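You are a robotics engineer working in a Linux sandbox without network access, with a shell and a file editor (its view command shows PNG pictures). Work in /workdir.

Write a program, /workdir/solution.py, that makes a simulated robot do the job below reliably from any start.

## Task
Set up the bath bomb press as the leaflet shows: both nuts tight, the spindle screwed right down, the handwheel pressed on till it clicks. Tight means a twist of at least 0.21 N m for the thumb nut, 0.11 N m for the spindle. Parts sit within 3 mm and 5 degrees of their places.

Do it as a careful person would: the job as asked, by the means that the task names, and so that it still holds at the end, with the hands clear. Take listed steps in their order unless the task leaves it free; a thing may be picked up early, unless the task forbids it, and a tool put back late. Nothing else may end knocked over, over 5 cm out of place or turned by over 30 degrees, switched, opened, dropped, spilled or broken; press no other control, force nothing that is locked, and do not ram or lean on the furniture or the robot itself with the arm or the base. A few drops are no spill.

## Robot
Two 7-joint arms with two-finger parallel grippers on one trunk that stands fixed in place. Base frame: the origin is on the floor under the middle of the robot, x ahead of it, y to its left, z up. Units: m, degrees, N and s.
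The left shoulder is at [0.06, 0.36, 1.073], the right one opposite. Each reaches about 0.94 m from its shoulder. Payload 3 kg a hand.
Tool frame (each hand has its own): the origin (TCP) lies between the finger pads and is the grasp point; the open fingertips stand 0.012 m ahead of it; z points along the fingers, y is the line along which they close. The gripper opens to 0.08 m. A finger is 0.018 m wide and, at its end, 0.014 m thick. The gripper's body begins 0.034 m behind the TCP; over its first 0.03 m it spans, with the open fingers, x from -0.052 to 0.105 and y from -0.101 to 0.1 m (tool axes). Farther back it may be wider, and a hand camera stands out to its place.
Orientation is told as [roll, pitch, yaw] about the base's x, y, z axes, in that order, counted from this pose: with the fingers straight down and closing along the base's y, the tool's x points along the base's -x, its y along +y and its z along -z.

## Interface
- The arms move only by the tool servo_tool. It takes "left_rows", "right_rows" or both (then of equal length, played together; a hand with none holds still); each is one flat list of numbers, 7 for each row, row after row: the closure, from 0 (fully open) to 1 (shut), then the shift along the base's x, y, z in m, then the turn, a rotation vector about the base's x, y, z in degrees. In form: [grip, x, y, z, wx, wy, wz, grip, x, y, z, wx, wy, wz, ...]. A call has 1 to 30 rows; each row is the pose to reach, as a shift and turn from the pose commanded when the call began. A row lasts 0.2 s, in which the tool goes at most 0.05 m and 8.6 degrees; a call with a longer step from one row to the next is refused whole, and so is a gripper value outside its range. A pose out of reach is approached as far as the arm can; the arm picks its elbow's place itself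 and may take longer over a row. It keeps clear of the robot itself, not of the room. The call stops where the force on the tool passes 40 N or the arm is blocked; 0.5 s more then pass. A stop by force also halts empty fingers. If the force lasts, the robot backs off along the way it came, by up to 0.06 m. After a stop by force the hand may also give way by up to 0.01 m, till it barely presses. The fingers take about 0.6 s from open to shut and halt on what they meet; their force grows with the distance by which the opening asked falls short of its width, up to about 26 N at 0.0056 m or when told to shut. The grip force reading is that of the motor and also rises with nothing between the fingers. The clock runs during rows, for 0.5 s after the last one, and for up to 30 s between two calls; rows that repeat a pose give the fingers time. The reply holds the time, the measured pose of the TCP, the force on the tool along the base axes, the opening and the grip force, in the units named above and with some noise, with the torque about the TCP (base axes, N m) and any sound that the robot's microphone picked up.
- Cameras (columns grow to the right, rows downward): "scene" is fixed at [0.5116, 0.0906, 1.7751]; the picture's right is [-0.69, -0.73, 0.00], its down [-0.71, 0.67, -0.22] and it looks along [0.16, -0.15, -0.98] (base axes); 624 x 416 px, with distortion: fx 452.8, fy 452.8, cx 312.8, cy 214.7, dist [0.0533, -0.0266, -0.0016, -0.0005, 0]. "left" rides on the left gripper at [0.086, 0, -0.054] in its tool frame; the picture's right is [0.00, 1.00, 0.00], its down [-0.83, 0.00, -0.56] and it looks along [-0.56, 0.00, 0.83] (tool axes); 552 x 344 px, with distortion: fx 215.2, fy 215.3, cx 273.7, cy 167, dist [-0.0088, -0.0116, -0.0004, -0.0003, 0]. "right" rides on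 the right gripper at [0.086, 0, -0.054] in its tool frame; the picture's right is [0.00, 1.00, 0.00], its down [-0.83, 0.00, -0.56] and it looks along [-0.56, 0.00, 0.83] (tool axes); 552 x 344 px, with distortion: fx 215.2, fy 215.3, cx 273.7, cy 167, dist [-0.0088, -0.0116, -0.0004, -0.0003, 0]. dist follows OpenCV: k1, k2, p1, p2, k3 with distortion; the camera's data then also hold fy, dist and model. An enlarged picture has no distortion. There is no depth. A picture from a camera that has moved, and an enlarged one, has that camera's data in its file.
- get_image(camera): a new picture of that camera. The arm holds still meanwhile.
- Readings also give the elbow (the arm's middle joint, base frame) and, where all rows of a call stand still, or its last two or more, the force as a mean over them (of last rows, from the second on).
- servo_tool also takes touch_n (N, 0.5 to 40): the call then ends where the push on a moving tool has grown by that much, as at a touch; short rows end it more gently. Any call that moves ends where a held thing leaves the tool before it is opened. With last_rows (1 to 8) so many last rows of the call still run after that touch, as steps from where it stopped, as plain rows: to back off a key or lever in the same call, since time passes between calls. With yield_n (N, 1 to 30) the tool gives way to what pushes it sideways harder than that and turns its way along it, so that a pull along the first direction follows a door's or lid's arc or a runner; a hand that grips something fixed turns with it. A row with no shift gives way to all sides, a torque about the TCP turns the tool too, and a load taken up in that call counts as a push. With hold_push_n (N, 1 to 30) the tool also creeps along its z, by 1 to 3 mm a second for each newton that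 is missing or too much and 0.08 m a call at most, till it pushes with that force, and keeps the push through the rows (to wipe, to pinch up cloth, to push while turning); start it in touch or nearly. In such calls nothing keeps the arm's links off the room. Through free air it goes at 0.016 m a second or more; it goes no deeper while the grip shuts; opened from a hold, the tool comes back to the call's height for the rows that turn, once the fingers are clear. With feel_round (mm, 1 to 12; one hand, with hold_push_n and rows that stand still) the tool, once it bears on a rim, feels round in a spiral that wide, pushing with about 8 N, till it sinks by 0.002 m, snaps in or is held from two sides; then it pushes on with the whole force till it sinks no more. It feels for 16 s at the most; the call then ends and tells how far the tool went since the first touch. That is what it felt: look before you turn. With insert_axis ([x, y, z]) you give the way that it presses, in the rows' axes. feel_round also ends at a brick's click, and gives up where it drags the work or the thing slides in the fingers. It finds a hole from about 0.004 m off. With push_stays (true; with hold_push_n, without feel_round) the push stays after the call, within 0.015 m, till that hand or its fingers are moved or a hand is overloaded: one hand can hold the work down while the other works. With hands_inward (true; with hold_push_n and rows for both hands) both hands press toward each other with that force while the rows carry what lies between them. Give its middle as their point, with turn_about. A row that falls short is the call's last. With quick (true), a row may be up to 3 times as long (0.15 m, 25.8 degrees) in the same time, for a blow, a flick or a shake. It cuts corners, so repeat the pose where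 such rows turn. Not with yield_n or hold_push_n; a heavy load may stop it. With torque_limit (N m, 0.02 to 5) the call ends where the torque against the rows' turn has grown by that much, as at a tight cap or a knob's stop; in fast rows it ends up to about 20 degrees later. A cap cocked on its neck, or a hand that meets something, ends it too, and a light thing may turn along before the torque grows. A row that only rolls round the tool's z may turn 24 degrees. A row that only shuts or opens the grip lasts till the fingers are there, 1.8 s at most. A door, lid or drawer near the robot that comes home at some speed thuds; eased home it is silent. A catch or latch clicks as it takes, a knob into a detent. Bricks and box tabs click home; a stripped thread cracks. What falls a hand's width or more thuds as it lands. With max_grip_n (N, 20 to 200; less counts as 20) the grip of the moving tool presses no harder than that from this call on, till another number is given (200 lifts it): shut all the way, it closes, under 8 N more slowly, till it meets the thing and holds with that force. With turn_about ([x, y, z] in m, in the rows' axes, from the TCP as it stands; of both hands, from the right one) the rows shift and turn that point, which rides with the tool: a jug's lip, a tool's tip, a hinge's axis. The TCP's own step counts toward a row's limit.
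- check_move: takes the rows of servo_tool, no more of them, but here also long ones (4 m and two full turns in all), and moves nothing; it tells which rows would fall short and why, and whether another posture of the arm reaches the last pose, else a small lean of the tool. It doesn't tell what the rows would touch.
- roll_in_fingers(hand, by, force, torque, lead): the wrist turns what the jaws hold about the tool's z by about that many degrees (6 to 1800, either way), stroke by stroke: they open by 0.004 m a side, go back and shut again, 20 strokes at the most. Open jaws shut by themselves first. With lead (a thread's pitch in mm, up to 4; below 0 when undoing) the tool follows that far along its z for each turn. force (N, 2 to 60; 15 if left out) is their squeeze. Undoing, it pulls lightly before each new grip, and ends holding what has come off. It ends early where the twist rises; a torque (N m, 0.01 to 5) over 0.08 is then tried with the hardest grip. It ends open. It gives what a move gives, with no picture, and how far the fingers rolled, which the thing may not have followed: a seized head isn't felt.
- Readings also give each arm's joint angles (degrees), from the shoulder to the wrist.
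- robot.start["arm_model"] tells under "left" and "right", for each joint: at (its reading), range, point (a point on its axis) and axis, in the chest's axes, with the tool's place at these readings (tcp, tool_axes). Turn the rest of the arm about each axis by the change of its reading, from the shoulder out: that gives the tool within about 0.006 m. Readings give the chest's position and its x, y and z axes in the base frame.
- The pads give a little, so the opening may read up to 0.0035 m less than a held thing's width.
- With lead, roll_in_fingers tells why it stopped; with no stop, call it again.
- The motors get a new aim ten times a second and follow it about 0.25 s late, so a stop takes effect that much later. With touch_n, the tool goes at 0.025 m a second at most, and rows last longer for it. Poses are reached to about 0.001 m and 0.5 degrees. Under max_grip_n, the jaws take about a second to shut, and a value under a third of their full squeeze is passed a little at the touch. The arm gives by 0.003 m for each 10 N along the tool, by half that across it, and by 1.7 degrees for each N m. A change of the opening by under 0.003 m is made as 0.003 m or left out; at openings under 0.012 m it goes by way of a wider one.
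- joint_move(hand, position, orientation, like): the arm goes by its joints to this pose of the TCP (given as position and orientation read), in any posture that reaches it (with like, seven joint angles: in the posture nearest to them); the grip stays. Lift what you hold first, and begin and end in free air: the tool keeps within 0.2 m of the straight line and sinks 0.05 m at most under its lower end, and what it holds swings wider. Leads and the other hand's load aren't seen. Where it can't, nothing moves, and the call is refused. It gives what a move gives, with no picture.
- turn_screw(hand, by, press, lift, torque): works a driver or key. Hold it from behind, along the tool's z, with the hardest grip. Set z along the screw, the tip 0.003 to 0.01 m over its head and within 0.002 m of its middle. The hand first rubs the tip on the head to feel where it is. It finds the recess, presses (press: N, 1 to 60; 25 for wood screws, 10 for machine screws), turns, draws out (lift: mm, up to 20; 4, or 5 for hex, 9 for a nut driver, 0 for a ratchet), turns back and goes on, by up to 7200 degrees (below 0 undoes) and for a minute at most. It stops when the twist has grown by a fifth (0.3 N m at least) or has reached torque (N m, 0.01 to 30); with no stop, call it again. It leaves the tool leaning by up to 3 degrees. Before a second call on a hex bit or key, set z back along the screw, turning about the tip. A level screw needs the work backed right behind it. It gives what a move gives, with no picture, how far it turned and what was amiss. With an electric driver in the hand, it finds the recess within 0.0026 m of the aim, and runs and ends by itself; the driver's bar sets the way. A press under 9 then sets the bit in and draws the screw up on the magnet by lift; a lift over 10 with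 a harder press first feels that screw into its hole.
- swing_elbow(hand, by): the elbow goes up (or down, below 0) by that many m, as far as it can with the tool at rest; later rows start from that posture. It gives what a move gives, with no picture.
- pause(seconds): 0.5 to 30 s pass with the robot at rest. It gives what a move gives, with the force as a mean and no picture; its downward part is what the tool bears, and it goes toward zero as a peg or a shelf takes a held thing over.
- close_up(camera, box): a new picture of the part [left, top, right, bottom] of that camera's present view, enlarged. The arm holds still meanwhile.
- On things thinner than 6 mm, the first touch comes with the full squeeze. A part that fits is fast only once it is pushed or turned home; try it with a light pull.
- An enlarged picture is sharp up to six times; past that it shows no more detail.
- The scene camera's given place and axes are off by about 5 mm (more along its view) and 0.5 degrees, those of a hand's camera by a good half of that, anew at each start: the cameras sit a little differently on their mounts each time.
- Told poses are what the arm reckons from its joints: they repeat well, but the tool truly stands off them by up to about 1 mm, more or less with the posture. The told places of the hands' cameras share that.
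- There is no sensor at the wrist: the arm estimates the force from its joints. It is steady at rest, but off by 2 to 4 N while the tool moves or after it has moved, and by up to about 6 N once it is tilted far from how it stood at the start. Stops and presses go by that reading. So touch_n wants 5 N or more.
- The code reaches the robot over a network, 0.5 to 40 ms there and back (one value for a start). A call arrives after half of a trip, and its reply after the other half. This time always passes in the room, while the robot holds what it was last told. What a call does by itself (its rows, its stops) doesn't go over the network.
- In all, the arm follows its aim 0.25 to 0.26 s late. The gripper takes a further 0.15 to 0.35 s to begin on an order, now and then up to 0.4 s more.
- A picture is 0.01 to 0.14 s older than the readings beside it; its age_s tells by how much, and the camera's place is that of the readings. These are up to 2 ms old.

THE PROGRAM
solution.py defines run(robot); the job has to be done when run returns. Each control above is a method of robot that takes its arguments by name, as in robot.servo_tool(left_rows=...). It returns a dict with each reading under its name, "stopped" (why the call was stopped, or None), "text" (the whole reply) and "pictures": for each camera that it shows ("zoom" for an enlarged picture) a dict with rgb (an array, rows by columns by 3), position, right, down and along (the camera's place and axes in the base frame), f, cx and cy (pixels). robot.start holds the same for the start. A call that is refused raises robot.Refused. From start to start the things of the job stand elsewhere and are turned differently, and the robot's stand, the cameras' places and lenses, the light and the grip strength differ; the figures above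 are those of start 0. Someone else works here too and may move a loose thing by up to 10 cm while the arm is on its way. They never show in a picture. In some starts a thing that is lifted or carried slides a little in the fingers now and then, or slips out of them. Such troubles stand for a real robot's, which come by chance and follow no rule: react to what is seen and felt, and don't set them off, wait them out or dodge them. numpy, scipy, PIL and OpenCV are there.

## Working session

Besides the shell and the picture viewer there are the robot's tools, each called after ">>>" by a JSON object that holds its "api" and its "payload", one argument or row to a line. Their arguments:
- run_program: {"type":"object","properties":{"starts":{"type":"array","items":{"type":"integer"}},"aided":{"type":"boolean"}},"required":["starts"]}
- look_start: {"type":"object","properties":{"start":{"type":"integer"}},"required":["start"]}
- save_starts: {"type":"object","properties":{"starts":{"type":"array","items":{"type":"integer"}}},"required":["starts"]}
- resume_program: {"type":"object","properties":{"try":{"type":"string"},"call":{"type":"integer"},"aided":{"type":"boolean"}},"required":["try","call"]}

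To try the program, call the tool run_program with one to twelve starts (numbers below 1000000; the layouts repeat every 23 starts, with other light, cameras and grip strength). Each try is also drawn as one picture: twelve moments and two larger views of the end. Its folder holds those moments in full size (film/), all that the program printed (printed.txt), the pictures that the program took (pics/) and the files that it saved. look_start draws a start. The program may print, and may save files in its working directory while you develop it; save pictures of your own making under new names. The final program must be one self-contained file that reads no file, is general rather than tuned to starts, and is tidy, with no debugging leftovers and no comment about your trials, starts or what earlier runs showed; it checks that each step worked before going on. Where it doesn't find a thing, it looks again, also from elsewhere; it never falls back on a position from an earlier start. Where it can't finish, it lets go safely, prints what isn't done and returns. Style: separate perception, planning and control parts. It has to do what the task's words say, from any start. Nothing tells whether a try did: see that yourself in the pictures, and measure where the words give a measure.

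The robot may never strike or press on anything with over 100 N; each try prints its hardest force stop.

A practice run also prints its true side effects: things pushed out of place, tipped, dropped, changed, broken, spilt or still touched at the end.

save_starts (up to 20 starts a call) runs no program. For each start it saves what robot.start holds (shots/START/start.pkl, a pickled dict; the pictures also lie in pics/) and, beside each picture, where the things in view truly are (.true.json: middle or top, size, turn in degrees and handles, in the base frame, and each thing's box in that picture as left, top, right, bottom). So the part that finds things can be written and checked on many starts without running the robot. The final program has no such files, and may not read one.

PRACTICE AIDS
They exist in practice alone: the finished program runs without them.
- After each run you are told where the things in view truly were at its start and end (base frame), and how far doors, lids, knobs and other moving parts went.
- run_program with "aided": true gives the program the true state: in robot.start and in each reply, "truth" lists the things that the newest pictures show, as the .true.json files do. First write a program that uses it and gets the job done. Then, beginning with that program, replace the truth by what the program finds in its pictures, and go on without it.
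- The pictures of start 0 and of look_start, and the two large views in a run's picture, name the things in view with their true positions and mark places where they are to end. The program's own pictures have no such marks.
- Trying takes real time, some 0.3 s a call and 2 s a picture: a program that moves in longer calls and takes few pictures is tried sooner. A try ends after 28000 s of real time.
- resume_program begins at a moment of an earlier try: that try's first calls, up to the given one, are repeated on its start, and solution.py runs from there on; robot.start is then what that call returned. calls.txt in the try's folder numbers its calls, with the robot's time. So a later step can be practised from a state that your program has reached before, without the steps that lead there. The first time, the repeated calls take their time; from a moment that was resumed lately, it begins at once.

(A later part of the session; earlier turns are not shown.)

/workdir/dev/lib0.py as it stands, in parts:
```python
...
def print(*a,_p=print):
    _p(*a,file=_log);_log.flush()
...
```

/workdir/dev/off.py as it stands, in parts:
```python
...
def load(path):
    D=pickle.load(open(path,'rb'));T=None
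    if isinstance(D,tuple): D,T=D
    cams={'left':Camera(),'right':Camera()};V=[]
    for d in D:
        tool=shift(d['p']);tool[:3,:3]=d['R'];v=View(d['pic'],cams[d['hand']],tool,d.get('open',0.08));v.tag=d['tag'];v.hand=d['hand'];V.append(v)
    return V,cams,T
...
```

```bash
cd /workdir && cat src/p6_task.py
```

```text
# ======================================================================================
# The job
# ======================================================================================

# Heights are those of the part's underside over the table: where it meets its guide,
# where it comes to rest when let go, and where it ends up.
Step = namedtuple('Step', 'name shape guide along entry rest seat lead torque', defaults=(None, None))
STEPS = [
    Step('cup in the ring', CUP, STAND, 0, 20, 14, 14),
    Step('sleeve over the cup', SLEEVE, CUP, 0, 46, 20, 20),
    Step('plunger in the sleeve', PLUNGER, SLEEVE, 0, 77, 46, 46),
    Step('crossbar on the posts', CROSSBAR, STAND, 0, 165, 135, 135),
    Step('first thumb nut tight', NUT, STAND, POSTS[0], 165, 154.5, 147, 1.25, 0.21),
    Step('second thumb nut tight', NUT, STAND, POSTS[1], 165, 154.5, 147, 1.25, 0.21),
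    Step('spindle screwed down', SPINDLE, CROSSBAR, 0, 152, 130, 120, 1.75, 0.11),
    Step('handwheel pressed on', WHEEL, SPINDLE, 0, 184, 174, 173),
]
SCREW_GRIPS = {NUT: 0.0155, SPINDLE: 0.051}
CLOSE_FITS = (NUT, SPINDLE, WHEEL)
TORQUE_MARGINS = (0.09, 0.07, 0.05)
ATTEMPTS = 6
AWKWARD = 3.5


class Job:
    def __init__(self, robot):
        self.robot, self.scene = robot, Scene()
        self.arms = {hand: Arm(robot, hand) for hand in SIDES}
        self.last_seen, self.close_views = {}, []
        self.board_home = self.taken_from = None

    # ---- Moving and looking ----

    def park(self, arm):
        if not arm.parked:
            arm.travel(parking(arm.hand), self.scene.things)

    def use(self, hand):
        """This arm, once the other is out of its way."""
        for arm in self.arms.values():
            if arm.hand != hand:
                self.park(arm)
        return self.arms[hand]

    def hands(self):
        """Both hands, the one at work first."""
        return sorted(SIDES, key=lambda hand: self.arms[hand].parked)

    def views_of(self, thing, distance=0.17, count=2, margin=0.025, hand=None):
        """Pictures of a thing from different sides, with the hand that is at work if it is near enough."""
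        far = {name: length(thing.centre - SHOULDERS[name]) + 0.08 * arm.parked for name, arm in self.arms.items()}
        arm = self.use(hand or min(far, key=far.get))
        arm.set_opening(max(arm.opening, 0.06))
        views = []
        for tool in viewpoints(arm.hand, thing, self.scene.things, distance, arm.tool, count):
            arm.travel(tool, self.scene.things)
            views.append(arm.look(thing.centre, thing.shape.radius + margin))
        return views

    def overview(self, spot):
        return self.views_of(Thing(BOARD, shift([spot[0], spot[1], TABLE])), distance=0.36, count=3, margin=0.02)

    # ---- Finding things ----

    def survey(self):
        """Finds the stand, the boards and the parts, and calibrates both cameras on them."""
        scene = self.scene = Scene()
        views = []
        for hand, side in SIDES.items():
            arm = self.use(hand)
            arm.set_opening(FULL_OPENING)
            own = []
            for x, y, yaw in ((0.53, 0.25, 0), (0.64, 0.35, -12), (0.66, 0.10, 0)):
                arm.travel(upright(np.array([x, side * y, 1.12]), side * yaw), [])
                own.append(arm.look())
            arm.camera.balance(own)
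            views += own
        stand = scene.stand = scene.add(find(STAND, views, scene.things) or self.search(STAND))
        boards = [board for board in (scene.add(find(BOARD, views, scene.things)) for _ in range(2)) if board]
        scene.add(find(LEAFLET, views, scene.things, (0.9, 1.25, -0.45, 0.45)))
        bare = [view.without(scene.things) for view in views]
        scene.edge = find_table_edge(bare, min(thing.centre[0] for thing in (stand, *boards)) - 0.1)
        wall = scene.add(find_wall(bare, scene.edge))
        for arm in self.arms.values():
            arm.wall = origin(wall.pose)[1]
        close, overviews = [], {}
        for hand in reversed(SIDES):
            close += self.views_of(stand, distance=0.2, count=4, margin=0, hand=hand)
            for board in boards:
                if nearer_hand(board.centre) == hand:
                    overviews[board] = self.overview(board.centre)
        cameras = [arm.camera for arm in self.arms.values()]
        refine([stand], close, scene.things, FLAT, (6, 4, 3, 2, 1.5, 1, 0.7, 0.7), cameras=cameras)
        for board in boards:
            refit(board, overviews[board], scene.things, FLAT, 8 * MM, (0, 90))
        scene.things += find_fixtures(boards, sum(overviews.values(), [])) if boards else []
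        boards.sort(key=lambda board: any(rider.shape is RAILS for rider in scene.riders(board)))
        for shape in (CUP, PLUNGER, CROSSBAR, NUT, NUT, WHEEL, SLEEVE, SPINDLE):
            for board in boards if shape in (CUP, SLEEVE, PLUNGER) else reversed(boards):
                if scene.add(find(shape, overviews[board], scene.things, scene.table_around(board.centre, 0.24))):
                    break

    def candidates(self, shape):
        """What shows up where a thing was last seen, then on the press, and then all over the table."""
        scene = self.scene
        spots = list(grid((0.66, 0.86), (0, 0.22, -0.22, 0.44, -0.44), [TABLE]))
        if shape in self.last_seen:
            last = self.last_seen[shape]
            spots = [last, *sorted(spots, key=lambda spot: length(spot - last))]
        for number, spot in enumerate(spots):
            yield find(shape, self.overview(spot), scene.things, scene.table_around(spot, 0.2))
            if number == 0 and scene.stand:
                yield self.find_on_press(shape, self.views_of(scene.stand, distance=0.24, count=3))

    def find_on_press(self, shape, views):
        return find(shape, views, self.scene.things, around(self.scene.stand.centre, 0.15), press=self.scene.press)

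    def search(self, shape):
        for thing in filter(None, self.candidates(shape)):
            if shape is STAND or self.inspect(self.scene.add(thing)):
                return thing
        raise Trouble(f'the {shape.name} is nowhere to be seen')

    def inspect(self, part):
        """Measures a loose part from close by; forgets it if it is gone. Tells whether it was there."""
        scene = self.scene
        press = scene.press if nearest(part.centre[None], scene.press, 0.05) < 0.04 else ()
        self.close_views = self.views_of(part)
        found = find(part.shape, self.close_views, scene.others(part), around(part.centre, 0.04), part.pose, press)
        if found:
            part.pose = found.pose
        else:
            self.lose(part)
        return bool(found)

    def lose(self, part):
        self.last_seen[part.shape] = part.centre
        self.scene.forget(part)

    def locate(self, shape):
        """A loose part of this shape, freshly measured; of two, the one that lies more in the open."""
        def openness(part):
            return nearest(part.centre[None], self.scene.others(part), 0.05)

        for part in sorted(self.scene.loose(shape), key=openness, reverse=True)[:1]:
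            if self.inspect(part):
                return part
        return self.search(shape)

    def track_down(self, plate, load):
        """Searches round about for the stand or a board that has been moved with its load; returns the views."""
        views = self.overview(plate.centre)
        found = find(plate.shape, views, [thing for thing in self.scene.others(plate) if thing not in load])
        if not found:
            raise Trouble(f'the {plate.shape.name} is not where it was')
        alike = found.pose @ about(Z, np.arange(0, 360, 90 if plate.shape is BOARD else 180))
        plate.pose = min(alike, key=lambda pose: length(turn_between(plate.pose, pose)))
        return views

    def find_stand(self):
        """Measures the stand again, wherever it went, and checks the parts on it."""
        scene, stand = self.scene, self.scene.stand
        before, views = stand.pose, self.views_of(stand, distance=0.22, margin=0.01)
        there = refit(stand, views, scene.things, FLAT, 8 * MM, (0, -6, 6))
        if not there or match(stand, views, scene.things).edges < 0.6:
            views = self.track_down(stand, scene.fitted)
        scene.carry(scene.fitted, stand.pose @ np.linalg.inv(before))
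        self.review(views)

    def find_board(self, holder):
        """Measures the board with the holder again, and returns it."""
        scene = self.scene
        board = min(scene.loose(BOARD), key=lambda board: length(board.centre - holder.centre))
        before, load = board.pose, scene.riders(board)
        if not refit(board, self.overview(board.centre), scene.things, FLAT, 8 * MM):
            self.track_down(board, load)
        scene.carry(load, board.pose @ np.linalg.inv(before))
        return board

    def review(self, views):
        """Reopens the last steps if their parts have left the press, and aren't just hidden by a fallen one."""
        scene = self.scene

        def last_is_gone():
            return scene.fitted and doubtful(match(scene.fitted[-1], views, scene.things, 2))

        if last_is_gone() and self.remaining:
            shape = self.remaining[0].shape
            lost = len(scene.loose(shape)) < sum(step.shape is shape for step in self.remaining)
            if lost and scene.add(self.find_on_press(shape, views)):
                return
        while last_is_gone():
            scene.fitted.pop()

    # ---- Making room ----

    def drag(self, handle, slide, moving):
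        """Slides the stand by the wall of its ring, or a board by its holder; tells whether there was a way."""
        plan = plan_drag(handle, slide, self.scene.things, moving)
        if plan is None:
            return False
        hand, tool, opening = plan
        arm = self.use(hand)
        arm.set_opening(opening)
        arm.travel(tool @ shift(-0.02 * Z), self.scene.things)
        if not refit(handle, [arm.look(origin(tool), 0.07)], self.scene.things, GUIDE):
            raise Trouble(f'the {handle.shape.name} is not where it was')
        if arm.creep(tool):
            raise Trouble(f'the fingers met something above the {handle.shape.name}')
        if handle.shape is STAND:
            arm.creep(shift(-(RING_HOVER + 4 * MM) * Z) @ tool)
            arm.nudge(1.5 * MM * Z)
        arm.set_opening(0)
        start = arm.tool
        if arm.opening > 4 * MM:
            lift = (3 if handle.shape is STAND else 1) * MM * Z
            arm.play(shift(lift) @ leg(hand, start, shift(slide) @ start, 5 * MM), touch_n=32)
            self.scene.carry(moving, shift((origin(arm.tool) - origin(start)) * (1, 1, 0)))
        arm.set_opening(opening)
        arm.nudge(-APPROACH * axis_of(arm.tool))
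        return True

    def bring_stand_near(self):
        """Screwing needs the hand straight over the work, so the stand has to be within that reach."""
        scene = self.scene
        screws = scene.loose(NUT) + scene.loose(SPINDLE)
        hand = nearer_hand(np.mean([thing.centre for thing in screws or [scene.stand]], 0))
        for tolerance in (0.008, 0.012, 0.012, 0.012):
            slide = stand_slide(scene.stand, scene.things, scene.edge, hand)
            if length(slide) < tolerance or not self.drag(scene.stand, slide, [scene.stand]):
                return
            self.find_stand()

    def bring_board_near(self):
        """Slides the board with the holder toward the robot; tells whether it moved."""
        scene = self.scene
        for holder in scene.loose(HOLDER):
            board = self.find_board(holder)
            home, slide = board.centre, board_slide(board, scene.things, scene.edge)
            if length(slide) > 0.01 and self.drag(holder, slide, [board, *scene.riders(board)]):
                self.board_home = home
                self.find_board(holder)
                return True
        return False

    def put_board_back(self):
        holder = self.scene.loose(HOLDER)[0]
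        for tolerance in (0.01, 0.02, 0.02):
            board = self.find_board(holder)
            slide = (self.board_home - board.centre) * (1, 1, 0)
            if length(slide) < tolerance:
                return
            if not self.drag(holder, slide, [board, *self.scene.riders(board)]):
                break
        raise Trouble('the board does not slide back')

    # ---- Handling parts ----

    def goal(self, step, height, guide=None):
        """The pose on the press, at a height in mm, that a step's part is to take."""
        guide = guide or self.scene.stand
        point = to_world(guide.pose, step.along * MM * X)
        return shift([point[0], point[1], TABLE + height * MM]) @ about(Z, heading(axis_of(self.scene.stand.pose, 0)))

    def pick(self, part, move):
        """Grasps a part and lifts it clear, after a last look from just above it."""
        arm, before = self.use(move.hand), part.pose
        arm.set_opening(move.opening)
        arm.travel(move.pick @ shift(-APPROACH * Z), self.scene.things)
        view = arm.look(part.centre, part.shape.radius + 0.02)
        refine([part], [*self.close_views, view], self.scene.things, LOOSE, (1.5, 1, 0.7))
        if absent(match(part, [view], self.scene.things)):
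            raise Trouble(f'the {part.shape.name} has been moved')
        tool = part.pose @ relative(before, move.pick)
        if arm.creep(tool) and length(origin(tool) - origin(arm.tool)) > 3 * MM:
            raise Trouble(f'the fingers met something beside the {part.shape.name}')
        arm.take(part, move.width)
        self.lose(part)
        self.taken_from = part.pose
        arm.nudge(0.05 * Z)
        return arm

    def watch(self, arm, change):
        """Pictures, if any, from the idle hand of the part that this arm holds over the press."""
        idle = next(other for other in self.arms.values() if other is not arm)
        point, working = arm.part.centre - 0.02 * Z, arm_things(arm.hand, arm.tool, arm.opening)
        tool = side_view(idle.hand, point, self.scene.things + working)
        if tool is None:
            return []
        idle.set_opening(FULL_OPENING)
        idle.travel(tool, self.scene.things + working)
        view = idle.look(point, 0.065)
        idle.travel(parking(idle.hand), self.scene.things + working)
        view.hands = view.hands + working
        press = [Thing(thing.shape, change @ thing.pose) for thing in self.scene.press]
        return [steadied(view, press, [arm.part])]

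    def measure_grip(self, arm, guide):
        """Sees how the part sits in the fingers; returns its guide as seen from that hand."""
        view = arm.look(arm.part.centre - 0.01 * Z, arm.held.shape.radius + 0.02)
        seen, others = Thing(guide.shape, guide.pose), [arm.part, *self.scene.others(guide)]
        refine([seen], [view], others, GUIDE, (2, 1.5, 1, 0.7, 0.5))
        found = match(seen, [view], others)
        if absent(found):
            raise Trouble('the press is not where it was')
        if found.count < 20 or doubtful(found):
            seen = guide
        aside = self.watch(arm, seen.pose @ np.linalg.inv(guide.pose)) if arm.held.shape in CLOSE_FITS else []
        for views in ([view, *aside], [view])[:1 + len(aside)]:
            pose = gauge(arm.held, views, self.scene.things)
            if pose is not None:
                arm.held.pose = pose
                break
        return seen

    def let_go(self, arm, opening):
        """Opens the fingers and backs away; returns the part where it was left."""
        part = self.scene.add(arm.part)
        arm.release(opening)
        arm.nudge(-APPROACH * axis_of(arm.tool), 0.008)
        return part

    def put_down(self, arm, opening, targets):
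        """Sets the held part down at the first of these resting poses that the hand can reach, or else where it lay."""
        plans = (plan_placing(arm.hand, arm.held, opening, target, self.scene.things) for target in targets)
        back = self.taken_from @ np.linalg.inv(arm.held.pose)
        arm.travel(shift(0.025 * Z) @ next((tool for tool in plans if tool is not None), back), self.scene.things)
        for floor in (TABLE + 0.01, TABLE):
            lowest = to_world(arm.part.pose, arm.held.shape.skin)[:, 2].min()
            if arm.creep(shift((floor - 4 * MM - lowest) * Z) @ arm.tool, touch=7):
                break
        return self.let_go(arm, opening)

    def insert(self, arm, step, opening):
        """Lowers the held part onto its guide, steering by a picture that shows both."""
        things = self.scene.things
        guide = next(thing for thing in self.scene.press if thing.shape is step.guide)
        tool = plan_placing(arm.hand, arm.held, opening, self.goal(step, step.rest, guide), things)
        if tool is None:
            raise Trouble(f'the {step.shape.name} cannot be fitted as it is held')
        hover = shift((step.entry + 15 - step.rest) * MM * Z + sidestep(arm.hand, step.shape, guide)) @ tool

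        def aim(height):
            return aligned(arm.part, self.goal(step, height, seen)) @ np.linalg.inv(arm.held.pose)

        def depth():
            return step.entry - (origin(arm.part.pose)[2] - TABLE) / MM

        enough = step.entry - step.rest - 2.5
        for _ in range(3):
            arm.travel(hover, things)
            seen = self.measure_grip(arm, guide)
            above = aim(step.entry + 5)
            arm.settle(above)
            arm.creep(aim(step.rest - 3), touch=8)
            touching = arm.tool
            if depth() < enough:
                arm.push_down(10, feel_round=3)
            if depth() >= enough:
                return self.let_go(arm, opening)
            arm.settle(touching)
            arm.settle(shift(0.01 * Z) @ above)
        raise Trouble(f'the {step.shape.name} would not go in')

    def bring(self, step):
        """Takes a step's part to its place on the press, by way of rests where need be."""
        for _ in range(5):
            part = self.locate(step.shape)
            move = plan_move(part, self.goal(step, step.rest), self.scene)
            awkward = move is None or move.cost > AWKWARD and not move.final
            on_board = any(length(part.centre - rails.centre) < 0.17 for rails in self.scene.loose(RAILS))
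            if awkward and on_board and self.board_home is None and self.bring_board_near():
                continue
            if move is None:
                raise Trouble(f'there is no way to take the {step.shape.name}')
            arm = self.pick(part, move)
            if move.final:
                return self.insert(arm, step, move.opening)
            self.put_down(arm, move.opening, [move.target, *resting_poses(part, self.scene)])
        raise Trouble(f'the {step.shape.name} keeps landing badly')

    def sits(self, part, step, highest, slant):
        """Whether a part is seen on its guide, no higher than this (mm) and no more slanted."""
        if not refit(part, self.views_of(part), self.scene.things, LOOSE):
            return False
        aside, above, angle = misfit(part, self.goal(step, step.seat))
        return aside < 5 * MM and -3 * MM < above < (highest - step.seat) * MM and angle < slant

    def stand_over(self, point, opening, part):
        """Brings a hand straight over a point of a part; returns the arm and its pose at that point."""
        plan = plan_overhead(point, opening, self.scene.others(part), self.hands())
        if plan is None:
            raise Trouble(f'no hand can stand over the {part.shape.name}')
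        arm, tool = self.use(plan[0]), plan[1]
        arm.set_opening(opening)
        arm.travel(shift(0.025 * Z) @ tool, self.scene.things)
        return arm, tool

    def tighten(self, part, step):
        """Screws a part down till it stands still under more than the step's torque.

        Where the fingers slide on a part that is down, a smaller margin is tried.
        """
        def height():
            return max(step.seat, (origin(part.pose)[2] - TABLE) / MM)

        def grip_point():
            return origin(self.goal(step, height())) + SCREW_GRIPS[step.shape] * Z

        arm, tool = self.stand_over(grip_point(), PINCHES[step.shape][0][2] * MM + 0.012, part)
        margins, stops, rounds_down = list(TORQUE_MARGINS), 0, 0
        for _ in range(9):
            view = arm.look(part.centre, part.shape.radius + 0.01)
            refine([part], [view], self.scene.things, ON_THREAD, (2, 1.5, 1, 0.7))
            if absent(match(part, [view], self.scene.things)):
                raise Trouble(f'the {step.shape.name} is not where it was')
            tool = shift(grip_point() - origin(tool)) @ tool
            if origin(arm.tool)[2] > origin(tool)[2] + 5 * MM and arm.creep(shift(MM * Z) @ tool):
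                raise Trouble(f'the fingers met something beside the {step.shape.name}')
            arm.settle(tool)
            down = height() < step.seat + 0.8
            tight, turned = arm.screw(360 if down else 720, step.lead, step.torque + margins[0])
            part.pose = shift(-min(turned / 360 * step.lead, height() - step.seat) * MM * Z) @ part.pose
            stops = stops + 1 if tight else 0
            if stops >= (1 if down and turned < 45 else 2):
                arm.nudge(APPROACH * Z, 0.008)
                return
            rounds_down += down and not tight
            if rounds_down > 1 and not tight and len(margins) > 1:
                margins.pop(0)
        raise Trouble(f'the {step.shape.name} does not get tight')

    def press_home(self, part):
        """Presses on the handwheel with shut fingers till it clicks."""
        arm, tool = self.stand_over(origin(part.pose) + (WHEEL.solids[0].high + 0.0125) * Z, 0, part)
        arm.creep(shift(-6 * MM * Z) @ tool)
        for force in (18, 26, 30):
            if not self.clicked():
                arm.push_down(force)
        arm.nudge(APPROACH * Z, 0.008)
        if not self.clicked():
            raise Trouble('the handwheel did not click')

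    def clicked(self):
        return any(sound in arm.heard for arm in self.arms.values() for sound in ('snap', 'click'))

    # ---- The steps ----

    def placed(self, step):
        """The step's part, if it is on its guide already, as after a fall or a halt."""
        goal = self.goal(step, step.rest)
        part = next((part for part in self.scene.loose(step.shape) if misfit(part, goal)[0] < 6 * MM), None)
        if part:
            return part if self.sits(part, step, step.entry - 1, 12) else None
        if length((self.last_seen.get(step.shape, X) - origin(goal))[:2]) < 0.03:
            part = Thing(step.shape, goal)
            return self.scene.add(part) if self.sits(part, step, step.entry - 1, 12) else None
        return None

    def carry_out(self, step):
        part = self.placed(step)
        if part is None:
            if step.shape is WHEEL:
                for arm in self.arms.values():
                    arm.heard = ''
            part = self.bring(step)
            if not self.sits(part, step, step.entry - 1, 12):
                raise Trouble(f'the {step.shape.name} is not on its guide')
        if step.lead:
            self.tighten(part, step)
        elif step.shape is WHEEL:
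            self.press_home(part)
        if step.rest != step.seat and not self.sits(part, step, step.seat + 2.5, 7):
            raise Trouble(f'the {step.shape.name} is not right down')
        self.scene.fitted.append(part)

    def next_step(self):
        if self.remaining:
            self.carry_out(self.remaining[0])
        if not self.remaining:
            self.find_stand()

    @property
    def remaining(self):
        return STEPS[len(self.scene.fitted):]

    def recover(self):
        """Frees the hands after trouble, and sees where the press is now."""
        for arm in self.arms.values():
            arm.read(self.robot.pause(seconds=1))
            if arm.held and arm.empty:
                arm.dropped, arm.held = arm.part, None
            if arm.dropped:
                self.last_seen[arm.dropped.shape], arm.dropped = arm.dropped.centre, None
            if arm.held:
                arm.nudge(0.03 * Z)
                self.put_down(arm, min(arm.opening + 0.012, FULL_OPENING), resting_poses(arm.part, self.scene))
            elif origin(arm.tool)[2] < 1.0:
                arm.set_opening(min(arm.opening + 0.008 * (arm.closure == 1), FULL_OPENING))
                arm.nudge(-0.03 * axis_of(arm.tool))
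            else:
                arm.raise_elbow()
        if self.scene.stand:
            self.find_stand()

    def attempt(self, action, *arguments):
        """Runs an action till it succeeds; tells whether it did."""
        for number in range(ATTEMPTS):
            try:
                if number:
                    self.recover()
                action(*arguments)
                return True
            except (Trouble, self.robot.Refused) as trouble:
                print(f'Trouble: {trouble}.')
        return False

    def withdraw(self):
        if any(arm.held for arm in self.arms.values()):
            self.recover()
        for arm in self.arms.values():
            self.park(arm)

    def run(self):
        if self.attempt(self.survey) and self.attempt(self.bring_stand_near):
            for _ in range(2 * len(STEPS)):
                if not self.remaining or not self.attempt(self.next_step):
                    break
        self.attempt(self.withdraw)
        if self.board_home is not None:
            self.attempt(self.put_board_back)
            self.attempt(self.withdraw)
        if self.remaining:
            print('Not done: ' + ', '.join(step.name for step in self.remaining) + '.')
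        else:
            print('The press is set up.')


def run(robot):
    Job(robot).run()
```

```bash
cd /workdir && cat src/p5_control.py src/p2_models.py; cat dev/off.py; ls dev; ls runs | tail -30
```

```text
# ======================================================================================
# Control
# ======================================================================================

ROWS_PER_CALL = 24
ELBOW_ROOM, ELBOW_DRIFT_PER_ROW = 0.135, 0.006
FREE_PACE, CARRYING_PACE = 0.035, 0.022
TOUCH = 9


class Trouble(Exception):
    """Something went otherwise than planned; the step has to be looked at afresh."""


class Arm:
    """One arm with its gripper and camera. held is the part in its fingers, in the tool frame."""

    def __init__(self, robot, hand):
        self.robot, self.hand, self.camera = robot, hand, Camera()
        self.closure, self.held_width, self.heard = 0.0, 0.0, ''
        self.held = self.dropped = None
        self.wall = NEAREST_WALL
        self.read(robot.start)
        picture = robot.start['pictures'][hand]
        self.lens = View(picture, Camera(), self.tool, self.opening)
        self.mount = relative(self.tool, self.lens.told)

    def read(self, reply):
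        names = 'position', 'orientation', 'opening', 'elbow', 'joint angles'
        position, angles, self.opening, self.elbow, self.joints = (reply[f'{self.hand}_{name}'] for name in names)
        roll, pitch, yaw = angles
        self.tool = shift(position) @ about(Z, yaw) @ about(Y, pitch) @ about(X, roll) @ DOWN
        self.heard += str(reply.get('heard') or '')
        return reply

    @property
    def part(self):
        """The held part in the base frame."""
        return Thing(self.held.shape, self.tool @ self.held.pose)

    @property
    def empty(self):
        return self.opening < self.held_width - max(4 * MM, 0.3 * self.held_width)

    @property
    def parked(self):
        return length(origin(self.tool) - origin(parking(self.hand))) < 0.02

    @property
    def elbow_room(self):
        return self.elbow[1] - self.wall - ELBOW_ROOM

    def play(self, tools, **options):
        """Runs through these tool poses; tells why the robot stopped, if it did."""
        for first in range(0, len(tools), ROWS_PER_CALL):
            rows = [float(value) for tool in tools[first:first + ROWS_PER_CALL]
                    for value in (self.closure, *(origin(tool) - origin(self.tool)), *turn_between(self.tool, tool))]
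            stopped = self.read(self.robot.servo_tool(**{f'{self.hand}_rows': rows}, **options))['stopped']
            if self.held and ('left the tool' in (stopped or '') or self.empty):
                self.dropped, self.held = self.part, None
                raise Trouble(f'the {self.dropped.shape.name} slipped out of the fingers')
            if stopped:
                return stopped
        return None

    def raise_elbow(self):
        """Brings the elbow back into the upright plane through the shoulder and the wrist, in free air."""
        base, lean, twist, *rest = self.joints
        if abs(twist) > (2 if self.elbow_room < 0.03 else 12):
            angles = Rotation.from_matrix((self.tool @ DOWN)[:3, :3]).as_euler('xyz', degrees=True)
            like = [base + twist, float(lean * np.cos(np.radians(twist))), 0, *rest]
            with contextlib.suppress(self.robot.Refused):
                self.read(self.robot.joint_move(
                    hand=self.hand, position=origin(self.tool).tolist(), orientation=angles.tolist(), like=like))

    def sweep(self, tools):
        """Runs through poses where nothing should be in the way; backs off if something is."""
        start, stopped = self.tool, self.play(tools)
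        if stopped:
            self.play(leg(self.hand, self.tool, start, 0.01, 3)[:4])
            raise Trouble(f'the {self.hand} arm stopped: {stopped}')

    def follow(self, tools):
        """Sweeps through these poses, and makes up what it falls short of the last one."""
        goal = tools[-1]
        self.sweep(tools)
        if length(origin(goal) - origin(self.tool)) > 5 * MM:
            self.sweep(leg(self.hand, self.tool, goal, 0.01))
        if length(origin(goal) - origin(self.tool)) > 8 * MM:
            raise Trouble(f'the {self.hand} arm fell short of its aim')

    def cruise(self, tools):
        """Follows poses through free air; the nearer the elbow is to the wall, the sooner it is set right."""
        while len(tools):
            count = max(3, int(self.elbow_room / ELBOW_DRIFT_PER_ROW))
            self.follow(tools[:count])
            self.raise_elbow()
            tools = tools[count:]

    def creep(self, goal, touch=TOUCH):
        """Goes slowly toward a pose, slowest at the end; tells whether it touched something."""
        tools = leg(self.hand, self.tool, goal, 2 * MM, 1)
        return bool(self.play(np.concatenate([tools[1:-6:2], tools[-6:]]), touch_n=touch))

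    def settle(self, goal):
        """Goes to a pose close by, and corrects what it misses."""
        for _ in range(3):
            if length(origin(goal) - origin(self.tool)) < 0.25 * MM and length(turn_between(self.tool, goal)) < 0.3:
                return
            self.follow(leg(self.hand, self.tool, goal, 6 * MM, 3))

    def nudge(self, vector, step=0.01):
        self.follow(leg(self.hand, self.tool, shift(vector) @ self.tool, step))

    def travel(self, goal, things):
        """Goes up, across and down to a pose, feeling its way where the room gets tight."""
        corners = route(self.hand, self.tool, goal, self.opening, things, self.held)
        if corners is None:
            raise Trouble(f'there is no clear path for the {self.hand} arm')
        pace = CARRYING_PACE if self.held else FREE_PACE
        self.cruise(np.concatenate([leg(self.hand, a, b, pace) for a, b in zip([self.tool, *corners], corners[:-1])]))
        if length(origin(goal) - origin(self.tool)) > 2 * MM:
            descent = leg(self.hand, self.tool, goal, 0.015)
            clear = np.cumprod(np.min(room(self.hand, descent, self.opening, things, 0.02, self.held), 0) > 0.015).sum()
            if clear:
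                self.follow(descent[:clear])
            if clear < len(descent) and self.creep(goal):
                raise Trouble(f'the {self.hand} hand met something on its way down')

    def set_opening(self, opening):
        self.closure = float(np.clip(1 - opening / FULL_OPENING, 0, 1))
        if abs(opening - self.opening) > MM:
            self.play([self.tool] * 3)

    def take(self, part, width):
        self.set_opening(0)
        if not 0.55 * width - MM < self.opening < width + 5 * MM:
            raise Trouble(f'the fingers missed the {part.shape.name}')
        self.held, self.held_width = Thing(part.shape, relative(self.tool, part.pose)), self.opening

    def release(self, opening):
        self.held = None
        self.set_opening(opening)

    def push_down(self, force, **options):
        self.play([self.tool] * 15, hold_push_n=force, insert_axis=[0, 0, -1], **options)

    def screw(self, degrees, lead, torque):
        """Turns what lies between the fingers; tells whether it met the torque, and how far it went."""
        reply = self.read(self.robot.roll_in_fingers(hand=self.hand, by=degrees, force=15, torque=torque, lead=lead))
        self.closure = float(np.clip(1 - self.opening / FULL_OPENING, 0, 1))
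        if self.opening < 0.01:
            raise Trouble('the fingers lost their hold while turning')
        return 'torque' in (reply['stopped'] or ''), abs(reply.get('fingers rolled') or 0)

    def look(self, point=None, radius=1.0):
        """An enlarged picture of the room round a point, or of all that the camera sees."""
        size = np.array(self.lens.rgb.shape[1::-1], float)
        self.lens.told = self.tool @ self.mount
        middle, half = size / 2, size / 2 - 1
        if point is not None:
            middle = self.lens.project(point)[0]
            half = half * np.clip(radius * self.lens.scale(point) / half[1], 0.18, 1)
        middle = np.clip(middle, half, size - half)
        box = [int(value) for value in (*(middle - half), *(middle + half))]
        picture = self.robot.close_up(camera=self.hand, box=box)['pictures']['zoom']
        return View(picture, self.camera, self.tool, self.opening)

# ======================================================================================
# Models: solids and edges of the parts, in millimetres from the middle of their base
# ======================================================================================

TABLE = 0.74
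WORK_AREA = (0.50, 1.02, -0.75, 0.75)
NEAREST_WALL = -0.5


def circle(radius, z, face=1, wall=1, x=0, lobes=(0, 0), step=2.5):
    """An edge as points, tangents and the normals of the two faces that meet there."""
    angle = spaced(0, 360, min(30, np.degrees(step / radius)))
    out, along = toward(angle), toward(angle + 90)
    count, depth = lobes
    phase = np.radians(count * angle)[:, None]
    tangents = unit(radius * along - depth * count * np.sin(phase) * out)
    points = x * X + (radius + depth * np.cos(phase)) * out + z * Z
    return np.stack([points * MM, tangents, np.tile(face * Z, (len(out), 1)), wall * np.cross(tangents, Z)], 1)


def line(start, end, first, second, step):
    start, end = np.array(start, float), np.array(end, float)
    along = unit(end - start)
    return np.array([[(start + s * along) * MM, along, first, second] for s in spaced(0, length(end - start), step)])


def rectangle(half_x, half_y, z, face=1, x=0, step=5):
    corners = np.array([(-1, -1, 1), (1, -1, 1), (1, 1, 1), (-1, 1, 1)]) * (half_x, half_y, z) + x * X
    return np.vstack([line(corners[k - 1], corners[k], face * Z, np.cross(unit(corners[k] - corners[k - 1]), Z), step)
                      for k in range(4)])


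def flank(radius, low, high, x=0, step=2.5):
    """The outline of a cylinder's side, as rows of a point on the axis and the radius."""
    return MM * np.array([(x, 0, z, radius) for z in spaced(low, high, step)])


class Shape:
    """What a kind of thing looks like and how much room it takes.

    tilts: the leans at which it may be found, the usual one first; None for things that always lie flat.
    period: the turn about z after which it looks the same; 0 for round things.
    dull: only its outline shows, not its creases.
    grain: ridges that help to spot it, though their exact places aren't known.
    """

    def __init__(self, name, solids, edges=(), flanks=(), colour=None, tilts=None, period=0, dull=False, grain=()):
        self.name, self.solids, self.colour = name, solids, colour
        self.tilts, self.period, self.dull = tilts, period, dull
        self.edges = np.vstack([np.zeros((0, 4, 3)), *edges])
        self.flanks = np.vstack([np.zeros((0, 4)), *flanks])
        every = max(1, (len(self.edges) + 2 * len(self.flanks)) // 80)
        self.rough = np.vstack([self.edges[::every], *grain]), self.flanks[::every]
        corners = np.vstack([solid.skin(0.05)[0] for solid in solids])
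        self.centre = (corners.min(0) + corners.max(0)) / 2
        self.radius = length(corners - self.centre).max()
        self.skin = np.vstack([solid.skin(max(6 * MM, self.radius / 10))[0] for solid in solids])
        self.body = solids[0].skin(self.radius / 3)

    def distance(self, points):
        return np.min([solid.distance(points) for solid in self.solids], 0)

    def outline(self, eyes, rough=False):
        """For each eye: the edge points, their tangents, and which of them face it."""
        edges, flanks = self.rough if rough else (self.edges, self.flanks)
        points, tangents, first, second = np.moveaxis(edges, 1, 0)
        facing = [eyes @ normals.T > dot(normals, points) for normals in (first, second)]
        facing = facing[0] ^ facing[1] if self.dull else facing[0] | facing[1]
        middles, radii = flanks[:, :3], flanks[:, 3:]
        level = (eyes[:, None] - middles) * (1, 1, 0)
        cosine = np.minimum(radii / (length(level)[..., None] + 1e-9), 1)
        near = middles + radii * cosine * unit(level)
        aside = radii * np.sqrt(1 - cosine ** 2) * np.cross(Z, unit(level))
        points = np.concatenate([np.broadcast_to(points, (len(eyes), *points.shape)), near + aside, near - aside], 1)
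        tangents = np.vstack([tangents, np.tile(Z, (2 * len(middles), 1))])
        return points, tangents, np.hstack([facing, np.ones((len(eyes), 2 * len(middles)), bool)])


class Thing:
    """A shape at a pose."""

    def __init__(self, shape, pose):
        self.shape, self.pose = shape, pose

    @property
    def centre(self):
        return to_world(self.pose, self.shape.centre)

    def distance(self, points):
        return self.shape.distance(to_local(self.pose, points))

    def hides(self, points, eye):
        points, eye = to_local(self.pose, points), to_local(self.pose, eye)
        ray = unit(eye - points)
        close = length(np.cross(self.shape.centre - points, ray)) < self.shape.radius
        hidden = np.zeros(len(points), bool)
        if close.any():
            hidden[close] = np.any([solid.hides(points[close], eye, 0.5 * MM) for solid in self.shape.solids], 0)
        return hidden


POSTS = (-72, 72)
STAND = Shape(
    'stand',
    [Block(0, 12.3, (-100, 100, -55, 55)), Round(31.5, 12.3, 19.4, bore=26),
     *(Round(7, 12.3, 135, x=x) for x in POSTS), *(Round(4, 135, 164.5, x=x) for x in POSTS)],
    [rectangle(100, 55, 12.3), circle(31.5, 19.3), circle(26, 19.3, wall=-1),
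     *(circle(radius, z, x=x, step=2) for x in POSTS for radius, z in ((7, 135), (3, 165)))],
    [*(flank(7, 45, 135, x, step=4) for x in POSTS), *(flank(4, 136, 163, x, step=2) for x in POSTS)],
    colour='teal', period=180)
CUP = Shape(
    'cup', [Round(25.5, 0, 31, bore=23), Round(23, 0, 5)],
    [circle(25.5, 0, face=-1), circle(25.3, 31.3), circle(23, 32, wall=-1)], [flank(25.5, 1, 30)],
    colour='pink', tilts=(0, 20, 70, 90, 110, 160, 180))
SLEEVE = Shape(
    'sleeve', [Round(29.5, 0, 57, bore=26)],
    [circle(29.5, 0, face=-1), circle(29.4, 57.5), circle(26, 56.7, wall=-1)], [flank(29.5, 1, 56, step=4)],
    tilts=(0, 18, 75, 90))
PLUNGER = Shape(
    'plunger', [Round(25.5, 0, 31.5), Round(11, 31.5, 72.5)],
    [circle(25.5, 0, face=-1), circle(25.5, 31.5), circle(10.4, 73, step=2)], [flank(25.5, 1, 30), flank(11, 33, 71)],
    colour='purple', tilts=(0, 18, 70, 90, 110))
CROSSBAR = Shape(
    'crossbar', [Block(0, 12, (-87, 87, -15, 15)), Round(11.8, 12, 16.4, bore=6.2)],
    [rectangle(87, 15, 12), rectangle(87, 15, 0, face=-1), circle(11.8, 16.2, step=2),
     circle(6.2, 16.8, wall=-1, step=2), *(circle(4.5, 12, wall=-1, x=x, step=2) for x in POSTS)],
    colour='teal', tilts=(0,), period=180)
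NUT = Shape(
    'thumb nut', [Round(14.6, 5.5, 15, bore=4.2), Round(8.5, 0, 5.5, bore=4.2)],
    [circle(14.6, 15), circle(14.6, 5.5, face=-1), circle(4.3, 15, wall=-1, step=1.5), circle(8.5, 0, face=-1)],
    [flank(14.6, 6, 14.5)], colour='brass', tilts=(0, 25, 55, 90, 125, 155, 180))
SPINDLE = Shape(
    'spindle', [Round(13.8, 36, 52), Round(5.7, 0.5, 36), Round(5, 52, 63.5)],
    [circle(13.8, 36, face=-1), circle(13.8, 52), circle(4.4, 64), circle(4.4, 0, face=-1)],
    [flank(5.5, 1, 35, step=2), flank(13.8, 36, 52, step=2), flank(5, 52, 63, step=2)], tilts=(90, 60, 75, 105),
    grain=[*(line(13.8 * out + 39 * Z, 13.8 * out + 49 * Z, out, out, 5) for out in toward(np.arange(0, 360, 30))),
           *(circle(5, z, face=0)[::2] for z in range(4, 34, 4))])
WHEEL = Shape(
    'handwheel', [Round(25.5, 14.5, 25.3), Round(11.5, 0, 14.5)],
    [circle(25.5, 25.3, lobes=(8, 1.3)), circle(25.5, 14.5, face=-1, lobes=(8, 1.3)), circle(11.5, 0, face=-1),
     circle(5.6, 0, face=-1, wall=0, step=1.2)],
    [flank(26, 15, 25), flank(11.5, 0, 14)], colour='black', tilts=(0, 20, 45, 90, 160, 180), period=45, dull=True)
BOARD = Shape(
    'board', [Block(0, 10, (-115, 115, -120, 120))], [rectangle(115, 120, 9.5, step=8)], colour='wood', period=180)
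RAILS = Shape('rails', [Block(10, 20, (x - 4, x + 4, -26, 26)) for x in (-45, 45)])
RAIL_HEIGHT = 0.010
HOLDER = Shape('holder', [Round(13.5, 10, 50)], [circle(13.5, 50), circle(6.5, 50, wall=-1)], colour='wood')
HOLDER_ON_BOARD = shift([-0.055, 0.080, 0])
PLATES = (BOARD.solids[0], STAND.solids[0])
LEAFLET = Shape(
    'leaflet', [Block(0, 265, (-210, 210, -96, 96), (-210, 210, -2, 2))],
    [line((-210, -96, 2), (210, -96, 2), Z, -Y, 10),
     *(line((x, -96, 2), (x, -30, 184), Z, -Y, 10) for x in (-210, 210))], period=360)
TABLE_EDGE = Shape('table edge', [Block(-30, 0, (0, 30, -500, 500))], [line((0, -500, 0), (0, 500, 0), Z, -X, 12)])
WALL = Shape('wall', [Block(0, 800, (-900, 700, -100, 0))], [line((30, 0, 0), (650, 0, 0), Z, Y, 12)])

FINGER = Shape('finger', [Block(-8, 12.5, (-9, 9, 0, 15), (-9, 9, 0, 14)),
                          Block(-34, -8, (-10.5, 10.5, 11, 27), (-9, 9, 0, 15))])
PALM = Shape('palm', [Block(-100, -34, (-32, 32, -101, 101), (-20, 20, -101, 101)),
                      Block(-78, -34, (66, 106, -20, 20)), Block(-112, -78, (20, 70, -15, 15), (55, 100, -15, 15)),
                      Block(-82, -38, (-52, -25, -16, 16)), Round(46, -160, -100),
                      Block(-150, -115, (-25, 25, 40, 85))])
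LINK = Shape('link', [Round(65, -65, 65)])


def fingers(tool, opening):
    return [Thing(FINGER, tool @ about(Z, side) @ shift(opening / 2 * Y)) for side in (0, 180)]


import sys,pickle,time,os
os.environ['OMP_NUM_THREADS']='1';os.environ['OPENBLAS_NUM_THREADS']='1'
import glob
for f in sorted(glob.glob('/workdir/src/p[1-4]_*.py')): exec(compile(open(f).read(),f,'exec'))
cv2.setNumThreads(1)
from PIL import Image
np.set_printoptions(precision=4,suppress=True,linewidth=200)
def load(path):
    D=pickle.load(open(path,'rb'));T=None
    if isinstance(D,tuple): D,T=D
    cams={'left':Camera(),'right':Camera()};V=[]
    for d in D:
        tool=shift(d['p']);tool[:3,:3]=d['R'];v=View(d['pic'],cams[d['hand']],tool,d.get('open',0.08));v.tag=d['tag'];v.hand=d['hand'];V.append(v)
    return V,cams,T
def draw(view,things,scale=1):
    im=cv2.resize(view.rgb,None,fx=scale,fy=scale,interpolation=cv2.INTER_CUBIC)
    for t in things:
        s=view.sight(t,[o for o in things if o is not t],0.8*MM)
        if s is None: continue
        for u,w in zip((view.project(s.points)[0]+.5)*scale-.5,s.strengths): cv2.circle(im,tuple((u*16).round().astype(int)),12,(0,255,0) if w>.5 else (255,0,0),-1,cv2.LINE_AA,4)
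    return im
def sheet(ims,cols,out='/tmp/m.png'):
    ims=list(ims)
    while len(ims)%cols: ims.append(ims[0]*0)
    Image.fromarray(np.vstack([np.hstack(ims[k:k+cols]) for k in range(0,len(ims),cols)])).save(out)
NAMES={'stand':'stand','cup':'cup','sleeve':'sleeve','plunger':'plunger','crossbar':'crossbar','thumb nut':'nut','spindle':'spindle','handwheel':'handwheel','board':'board','leaflet':'leaflet'}
def err(thing,T):
    c=[t for t in T if t['name'].split()[-1]==NAMES[thing.shape.name]]
    t=min(c,key=lambda t:length(np.array(t['centre'])-thing.centre));d=(thing.centre-t['centre'])*1000
    if thing.shape in(BOARD,LEAFLET): return 'd%.0f y%.1f'%(length(d[:2]),(heading(axis_of(thing.pose,0))-t['yaw']+45)%90-45)
    return 'd%.1f t%.0f'%(length(d),angle_between(axis_of(thing.pose),Z)-t['tilt'])
SHAPES={s.name:s for s in list(globals().values()) if isinstance(s,Shape)}
def restore(k):
    V,cams,T=load('/workdir/runs/010_start%d/data.pkl'%k);K,C=pickle.load(open('/tmp/k%d.pkl'%k,'rb'))
    for h in C: cams[h].mount,cams[h].grey=C[h]
    return V,cams,T,[Thing(SHAPES[n],p) for n,p in K]
def state(path):
    st=pickle.load(open(path,'rb')); sc=Scene()
    for n,p,f in st['things']:
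        t=sc.add(Thing(SHAPES[n],p))
        if f: sc.fitted.append(t)
    sc.stand=sc.loose(STAND)[0]; sc.edge=Thing(TABLE_EDGE,st['edge']); return sc
def goal(sc,along,h):
    p=to_world(sc.stand.pose,along*MM*X); return shift([p[0],p[1],TABLE+h*MM])@about(Z,heading(axis_of(sc.stand.pose,0)))
import json
def cases(run):
    d='/workdir/runs/'+run; C=pickle.load(open(d+'/cases.pkl','rb'))
    J=[(f,json.load(open(f))) for f in sorted(glob.glob(d+'/pics/*zoom.json'))]
    pos=np.array([j['position'] for f,j in J]); foc=np.array([j['f'] for f,j in J]); cx=np.array([[j['cx'],j['cy']] for f,j in J])
    def view(m):
        k=(length(pos-origin(m['told']))*1e4+abs(foc-m['focal'])+length(cx-m['middle'])).argmin(); f,j=J[k]
        cam=Camera(); cam.mount,cam.grey=m['mount'],m['grey']
        v=View(dict(j,rgb=np.array(Image.open(f[:-4]+'png').convert('RGB'))),cam,m['tool'],m['opening']); v.told=m['told']; return v
    for c in C: c['V']=lambda c=c:[view(m) for m in c['views']]; c['K']=[Thing(SHAPES[n],p) for n,p in c['known']]; c['S']=SHAPES[c['shape']]
    return C
__pycache__
dragtest.py
drops.py
e1.py
e10.py
e11.py
e12.py
e13.py
e14.py
e2.py
e3.py
e4.py
e5.py
e6.py
e7.py
e8.py
e9.py
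elbow_test.py
fast.py
harness.py
lib0.py
meas.py
meas2.py
off.py
reach_test.py
stand.pkl
sub.py
t1.py
t2.py
t3.py
t4.py
t5.py
t6.py
x1.py
030_start5
030_start6
030_start7
031_start1
031_start11
031_start3
031_start8
032_start1
033_start1
034_start1
035_start1
035_start4
035_start6
035_start9
036_start1
036_start10
036_start11
036_start3
037_start3
038_start12
038_start13
038_start14
038_start15
039_start12
039_start13
039_start14
039_start15
040_start12
041_start12
042_start12
```

```bash
cd /workdir && ls shots | tr '\n' ' '; echo; python3 - <<'E'
import json,glob,numpy as np
for k in range(23):
    fs=glob.glob(f'shots/{k}/pics/*scene.true.json') or glob.glob(f'shots/{k}/**/*scene*.true.json',recursive=True)
    if not fs: print(k,'none'); continue
    T=json.load(open(fs[0]))
    T=T if isinstance(T,list) else T.get('things',T)
    for t in T:
        if 'spindle' in t['name']:
            c=np.array(t.get('centre') or t.get('middle'));print(k,t['name'],c.round(3),round(np.hypot(c[0]-.06,c[1]+.36),3),{a:b for a,b in t.items() if a in('yaw','tilt')})
E
cat dev/fast.py dev/reach_test.py; ls runs/*/state_6.pkl
```

```text
0 1 10 11 2 3 4 5 6 7 8 9 
0 spindle [ 0.869 -0.299  0.764] 0.811 {'yaw': 73.0, 'tilt': 90}
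1 spindle [ 0.87  -0.092  0.764] 0.853 {'yaw': 14.0, 'tilt': 90}
2 spindle [ 0.877 -0.26   0.755] 0.823 {'yaw': 87.0, 'tilt': 94}
3 spindle [ 0.942 -0.38   0.755] 0.882 {'yaw': 39.0, 'tilt': 92}
4 spindle [ 0.866 -0.207  0.764] 0.82 {'yaw': -128.0, 'tilt': 90}
5 spindle [ 0.805 -0.222  0.764] 0.758 {'yaw': 21.0, 'tilt': 90}
6 spindle [ 0.852 -0.275  0.764] 0.797 {'yaw': -23.0, 'tilt': 90}
7 spindle [ 0.882 -0.184  0.756] 0.841 {'yaw': -13.0, 'tilt': 94}
8 spindle [ 0.844 -0.16   0.764] 0.809 {'yaw': 128.0, 'tilt': 90}
9 spindle [ 0.812 -0.228  0.764] 0.763 {'yaw': -117.0, 'tilt': 90}
10 spindle [ 0.86  -0.352  0.764] 0.8 {'yaw': 2.0, 'tilt': 90}
11 spindle [ 0.885 -0.245  0.755] 0.833 {'yaw': -50.0, 'tilt': 94}
12 none
13 none
14 none
15 none
16 none
17 none
18 none
19 none
20 none
21 none
22 none
for k in (4,5,6): STEPS[k]=STEPS[k]._replace(seat=STEPS[k].rest)
STEPS[7]=STEPS[7]._replace(entry=194,rest=184,seat=183)
def _t(self,part,step): self.stand_over(origin(part.pose)+SCREW_GRIPS[step.shape]*Z,0.041,part)
Job.tighten=_t
def slerp(a,b,step):
    r=turn_between(a,b); n=int(max(1,np.ceil(length(origin(b)-origin(a))/step),np.ceil(length(r)/6)))
    return [shift((origin(b)-origin(a))*s)@turn_in_place(a,r*s) for s in np.arange(1,n+1)/n]
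def _run():
    arm=j.use('right')
    for lean,yaw,roll in ((35,0,0),(45,0,0),(38,-10,0),(38,15,0),(38,8,20),(40,-20,-20)):
        def g(x): return shift([x,-0.36,0.85])@about(Z,yaw)@about(Y,-lean)@DOWN@about(Z,180+roll)
        xs=np.arange(0.88,1.0,0.0005); R=posture('right',np.array([g(x) for x in xs]))
        log('try',lean,yaw,roll)
        arm.travel(upright(np.array([0.78,-0.36,0.92]),180),j.scene.things); arm.raise_elbow()
        for r in (0.69,0.709,0.712,0.715,0.717,0.719,0.722):
            k=np.abs(R.reach-r).argmin(); t=g(xs[k]); st=arm.play(slerp(arm.tool,t,0.004 if r>0.7 else 0.02),**(dict(touch_n=9) if r>0.7 else {}))
            log(r,'bend %.0f roll %.0f'%(R.bend[k],R.roll[k]),origin(t),((origin(t)-origin(arm.tool))*1e3).round(1),turn_between(arm.tool,t).round(1),arm.joints,st)
        arm.play(slerp(arm.tool,upright(np.array([0.78,-0.36,0.92]),180),0.02))
j.run=_run
runs/024_start0/state_6.pkl
runs/025_start1/state_6.pkl
runs/025_start4/state_6.pkl
runs/025_start5/state_6.pkl
runs/027_start11/state_6.pkl
runs/027_start3/state_6.pkl
runs/027_start7/state_6.pkl
runs/027_start8/state_6.pkl
runs/028_start10/state_6.pkl
runs/028_start2/state_6.pkl
runs/028_start9/state_6.pkl
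runs/029_start9/state_6.pkl
runs/030_start5/state_6.pkl
runs/030_start6/state_6.pkl
runs/030_start7/state_6.pkl
runs/031_start11/state_6.pkl
runs/031_start3/state_6.pkl
runs/031_start8/state_6.pkl
runs/035_start1/state_6.pkl
runs/035_start4/state_6.pkl
runs/035_start6/state_6.pkl
runs/035_start9/state_6.pkl
runs/036_start1/state_6.pkl
runs/036_start10/state_6.pkl
runs/036_start11/state_6.pkl
runs/036_start3/state_6.pkl
runs/039_start12/state_6.pkl
runs/039_start14/state_6.pkl
runs/039_start15/state_6.pkl
```

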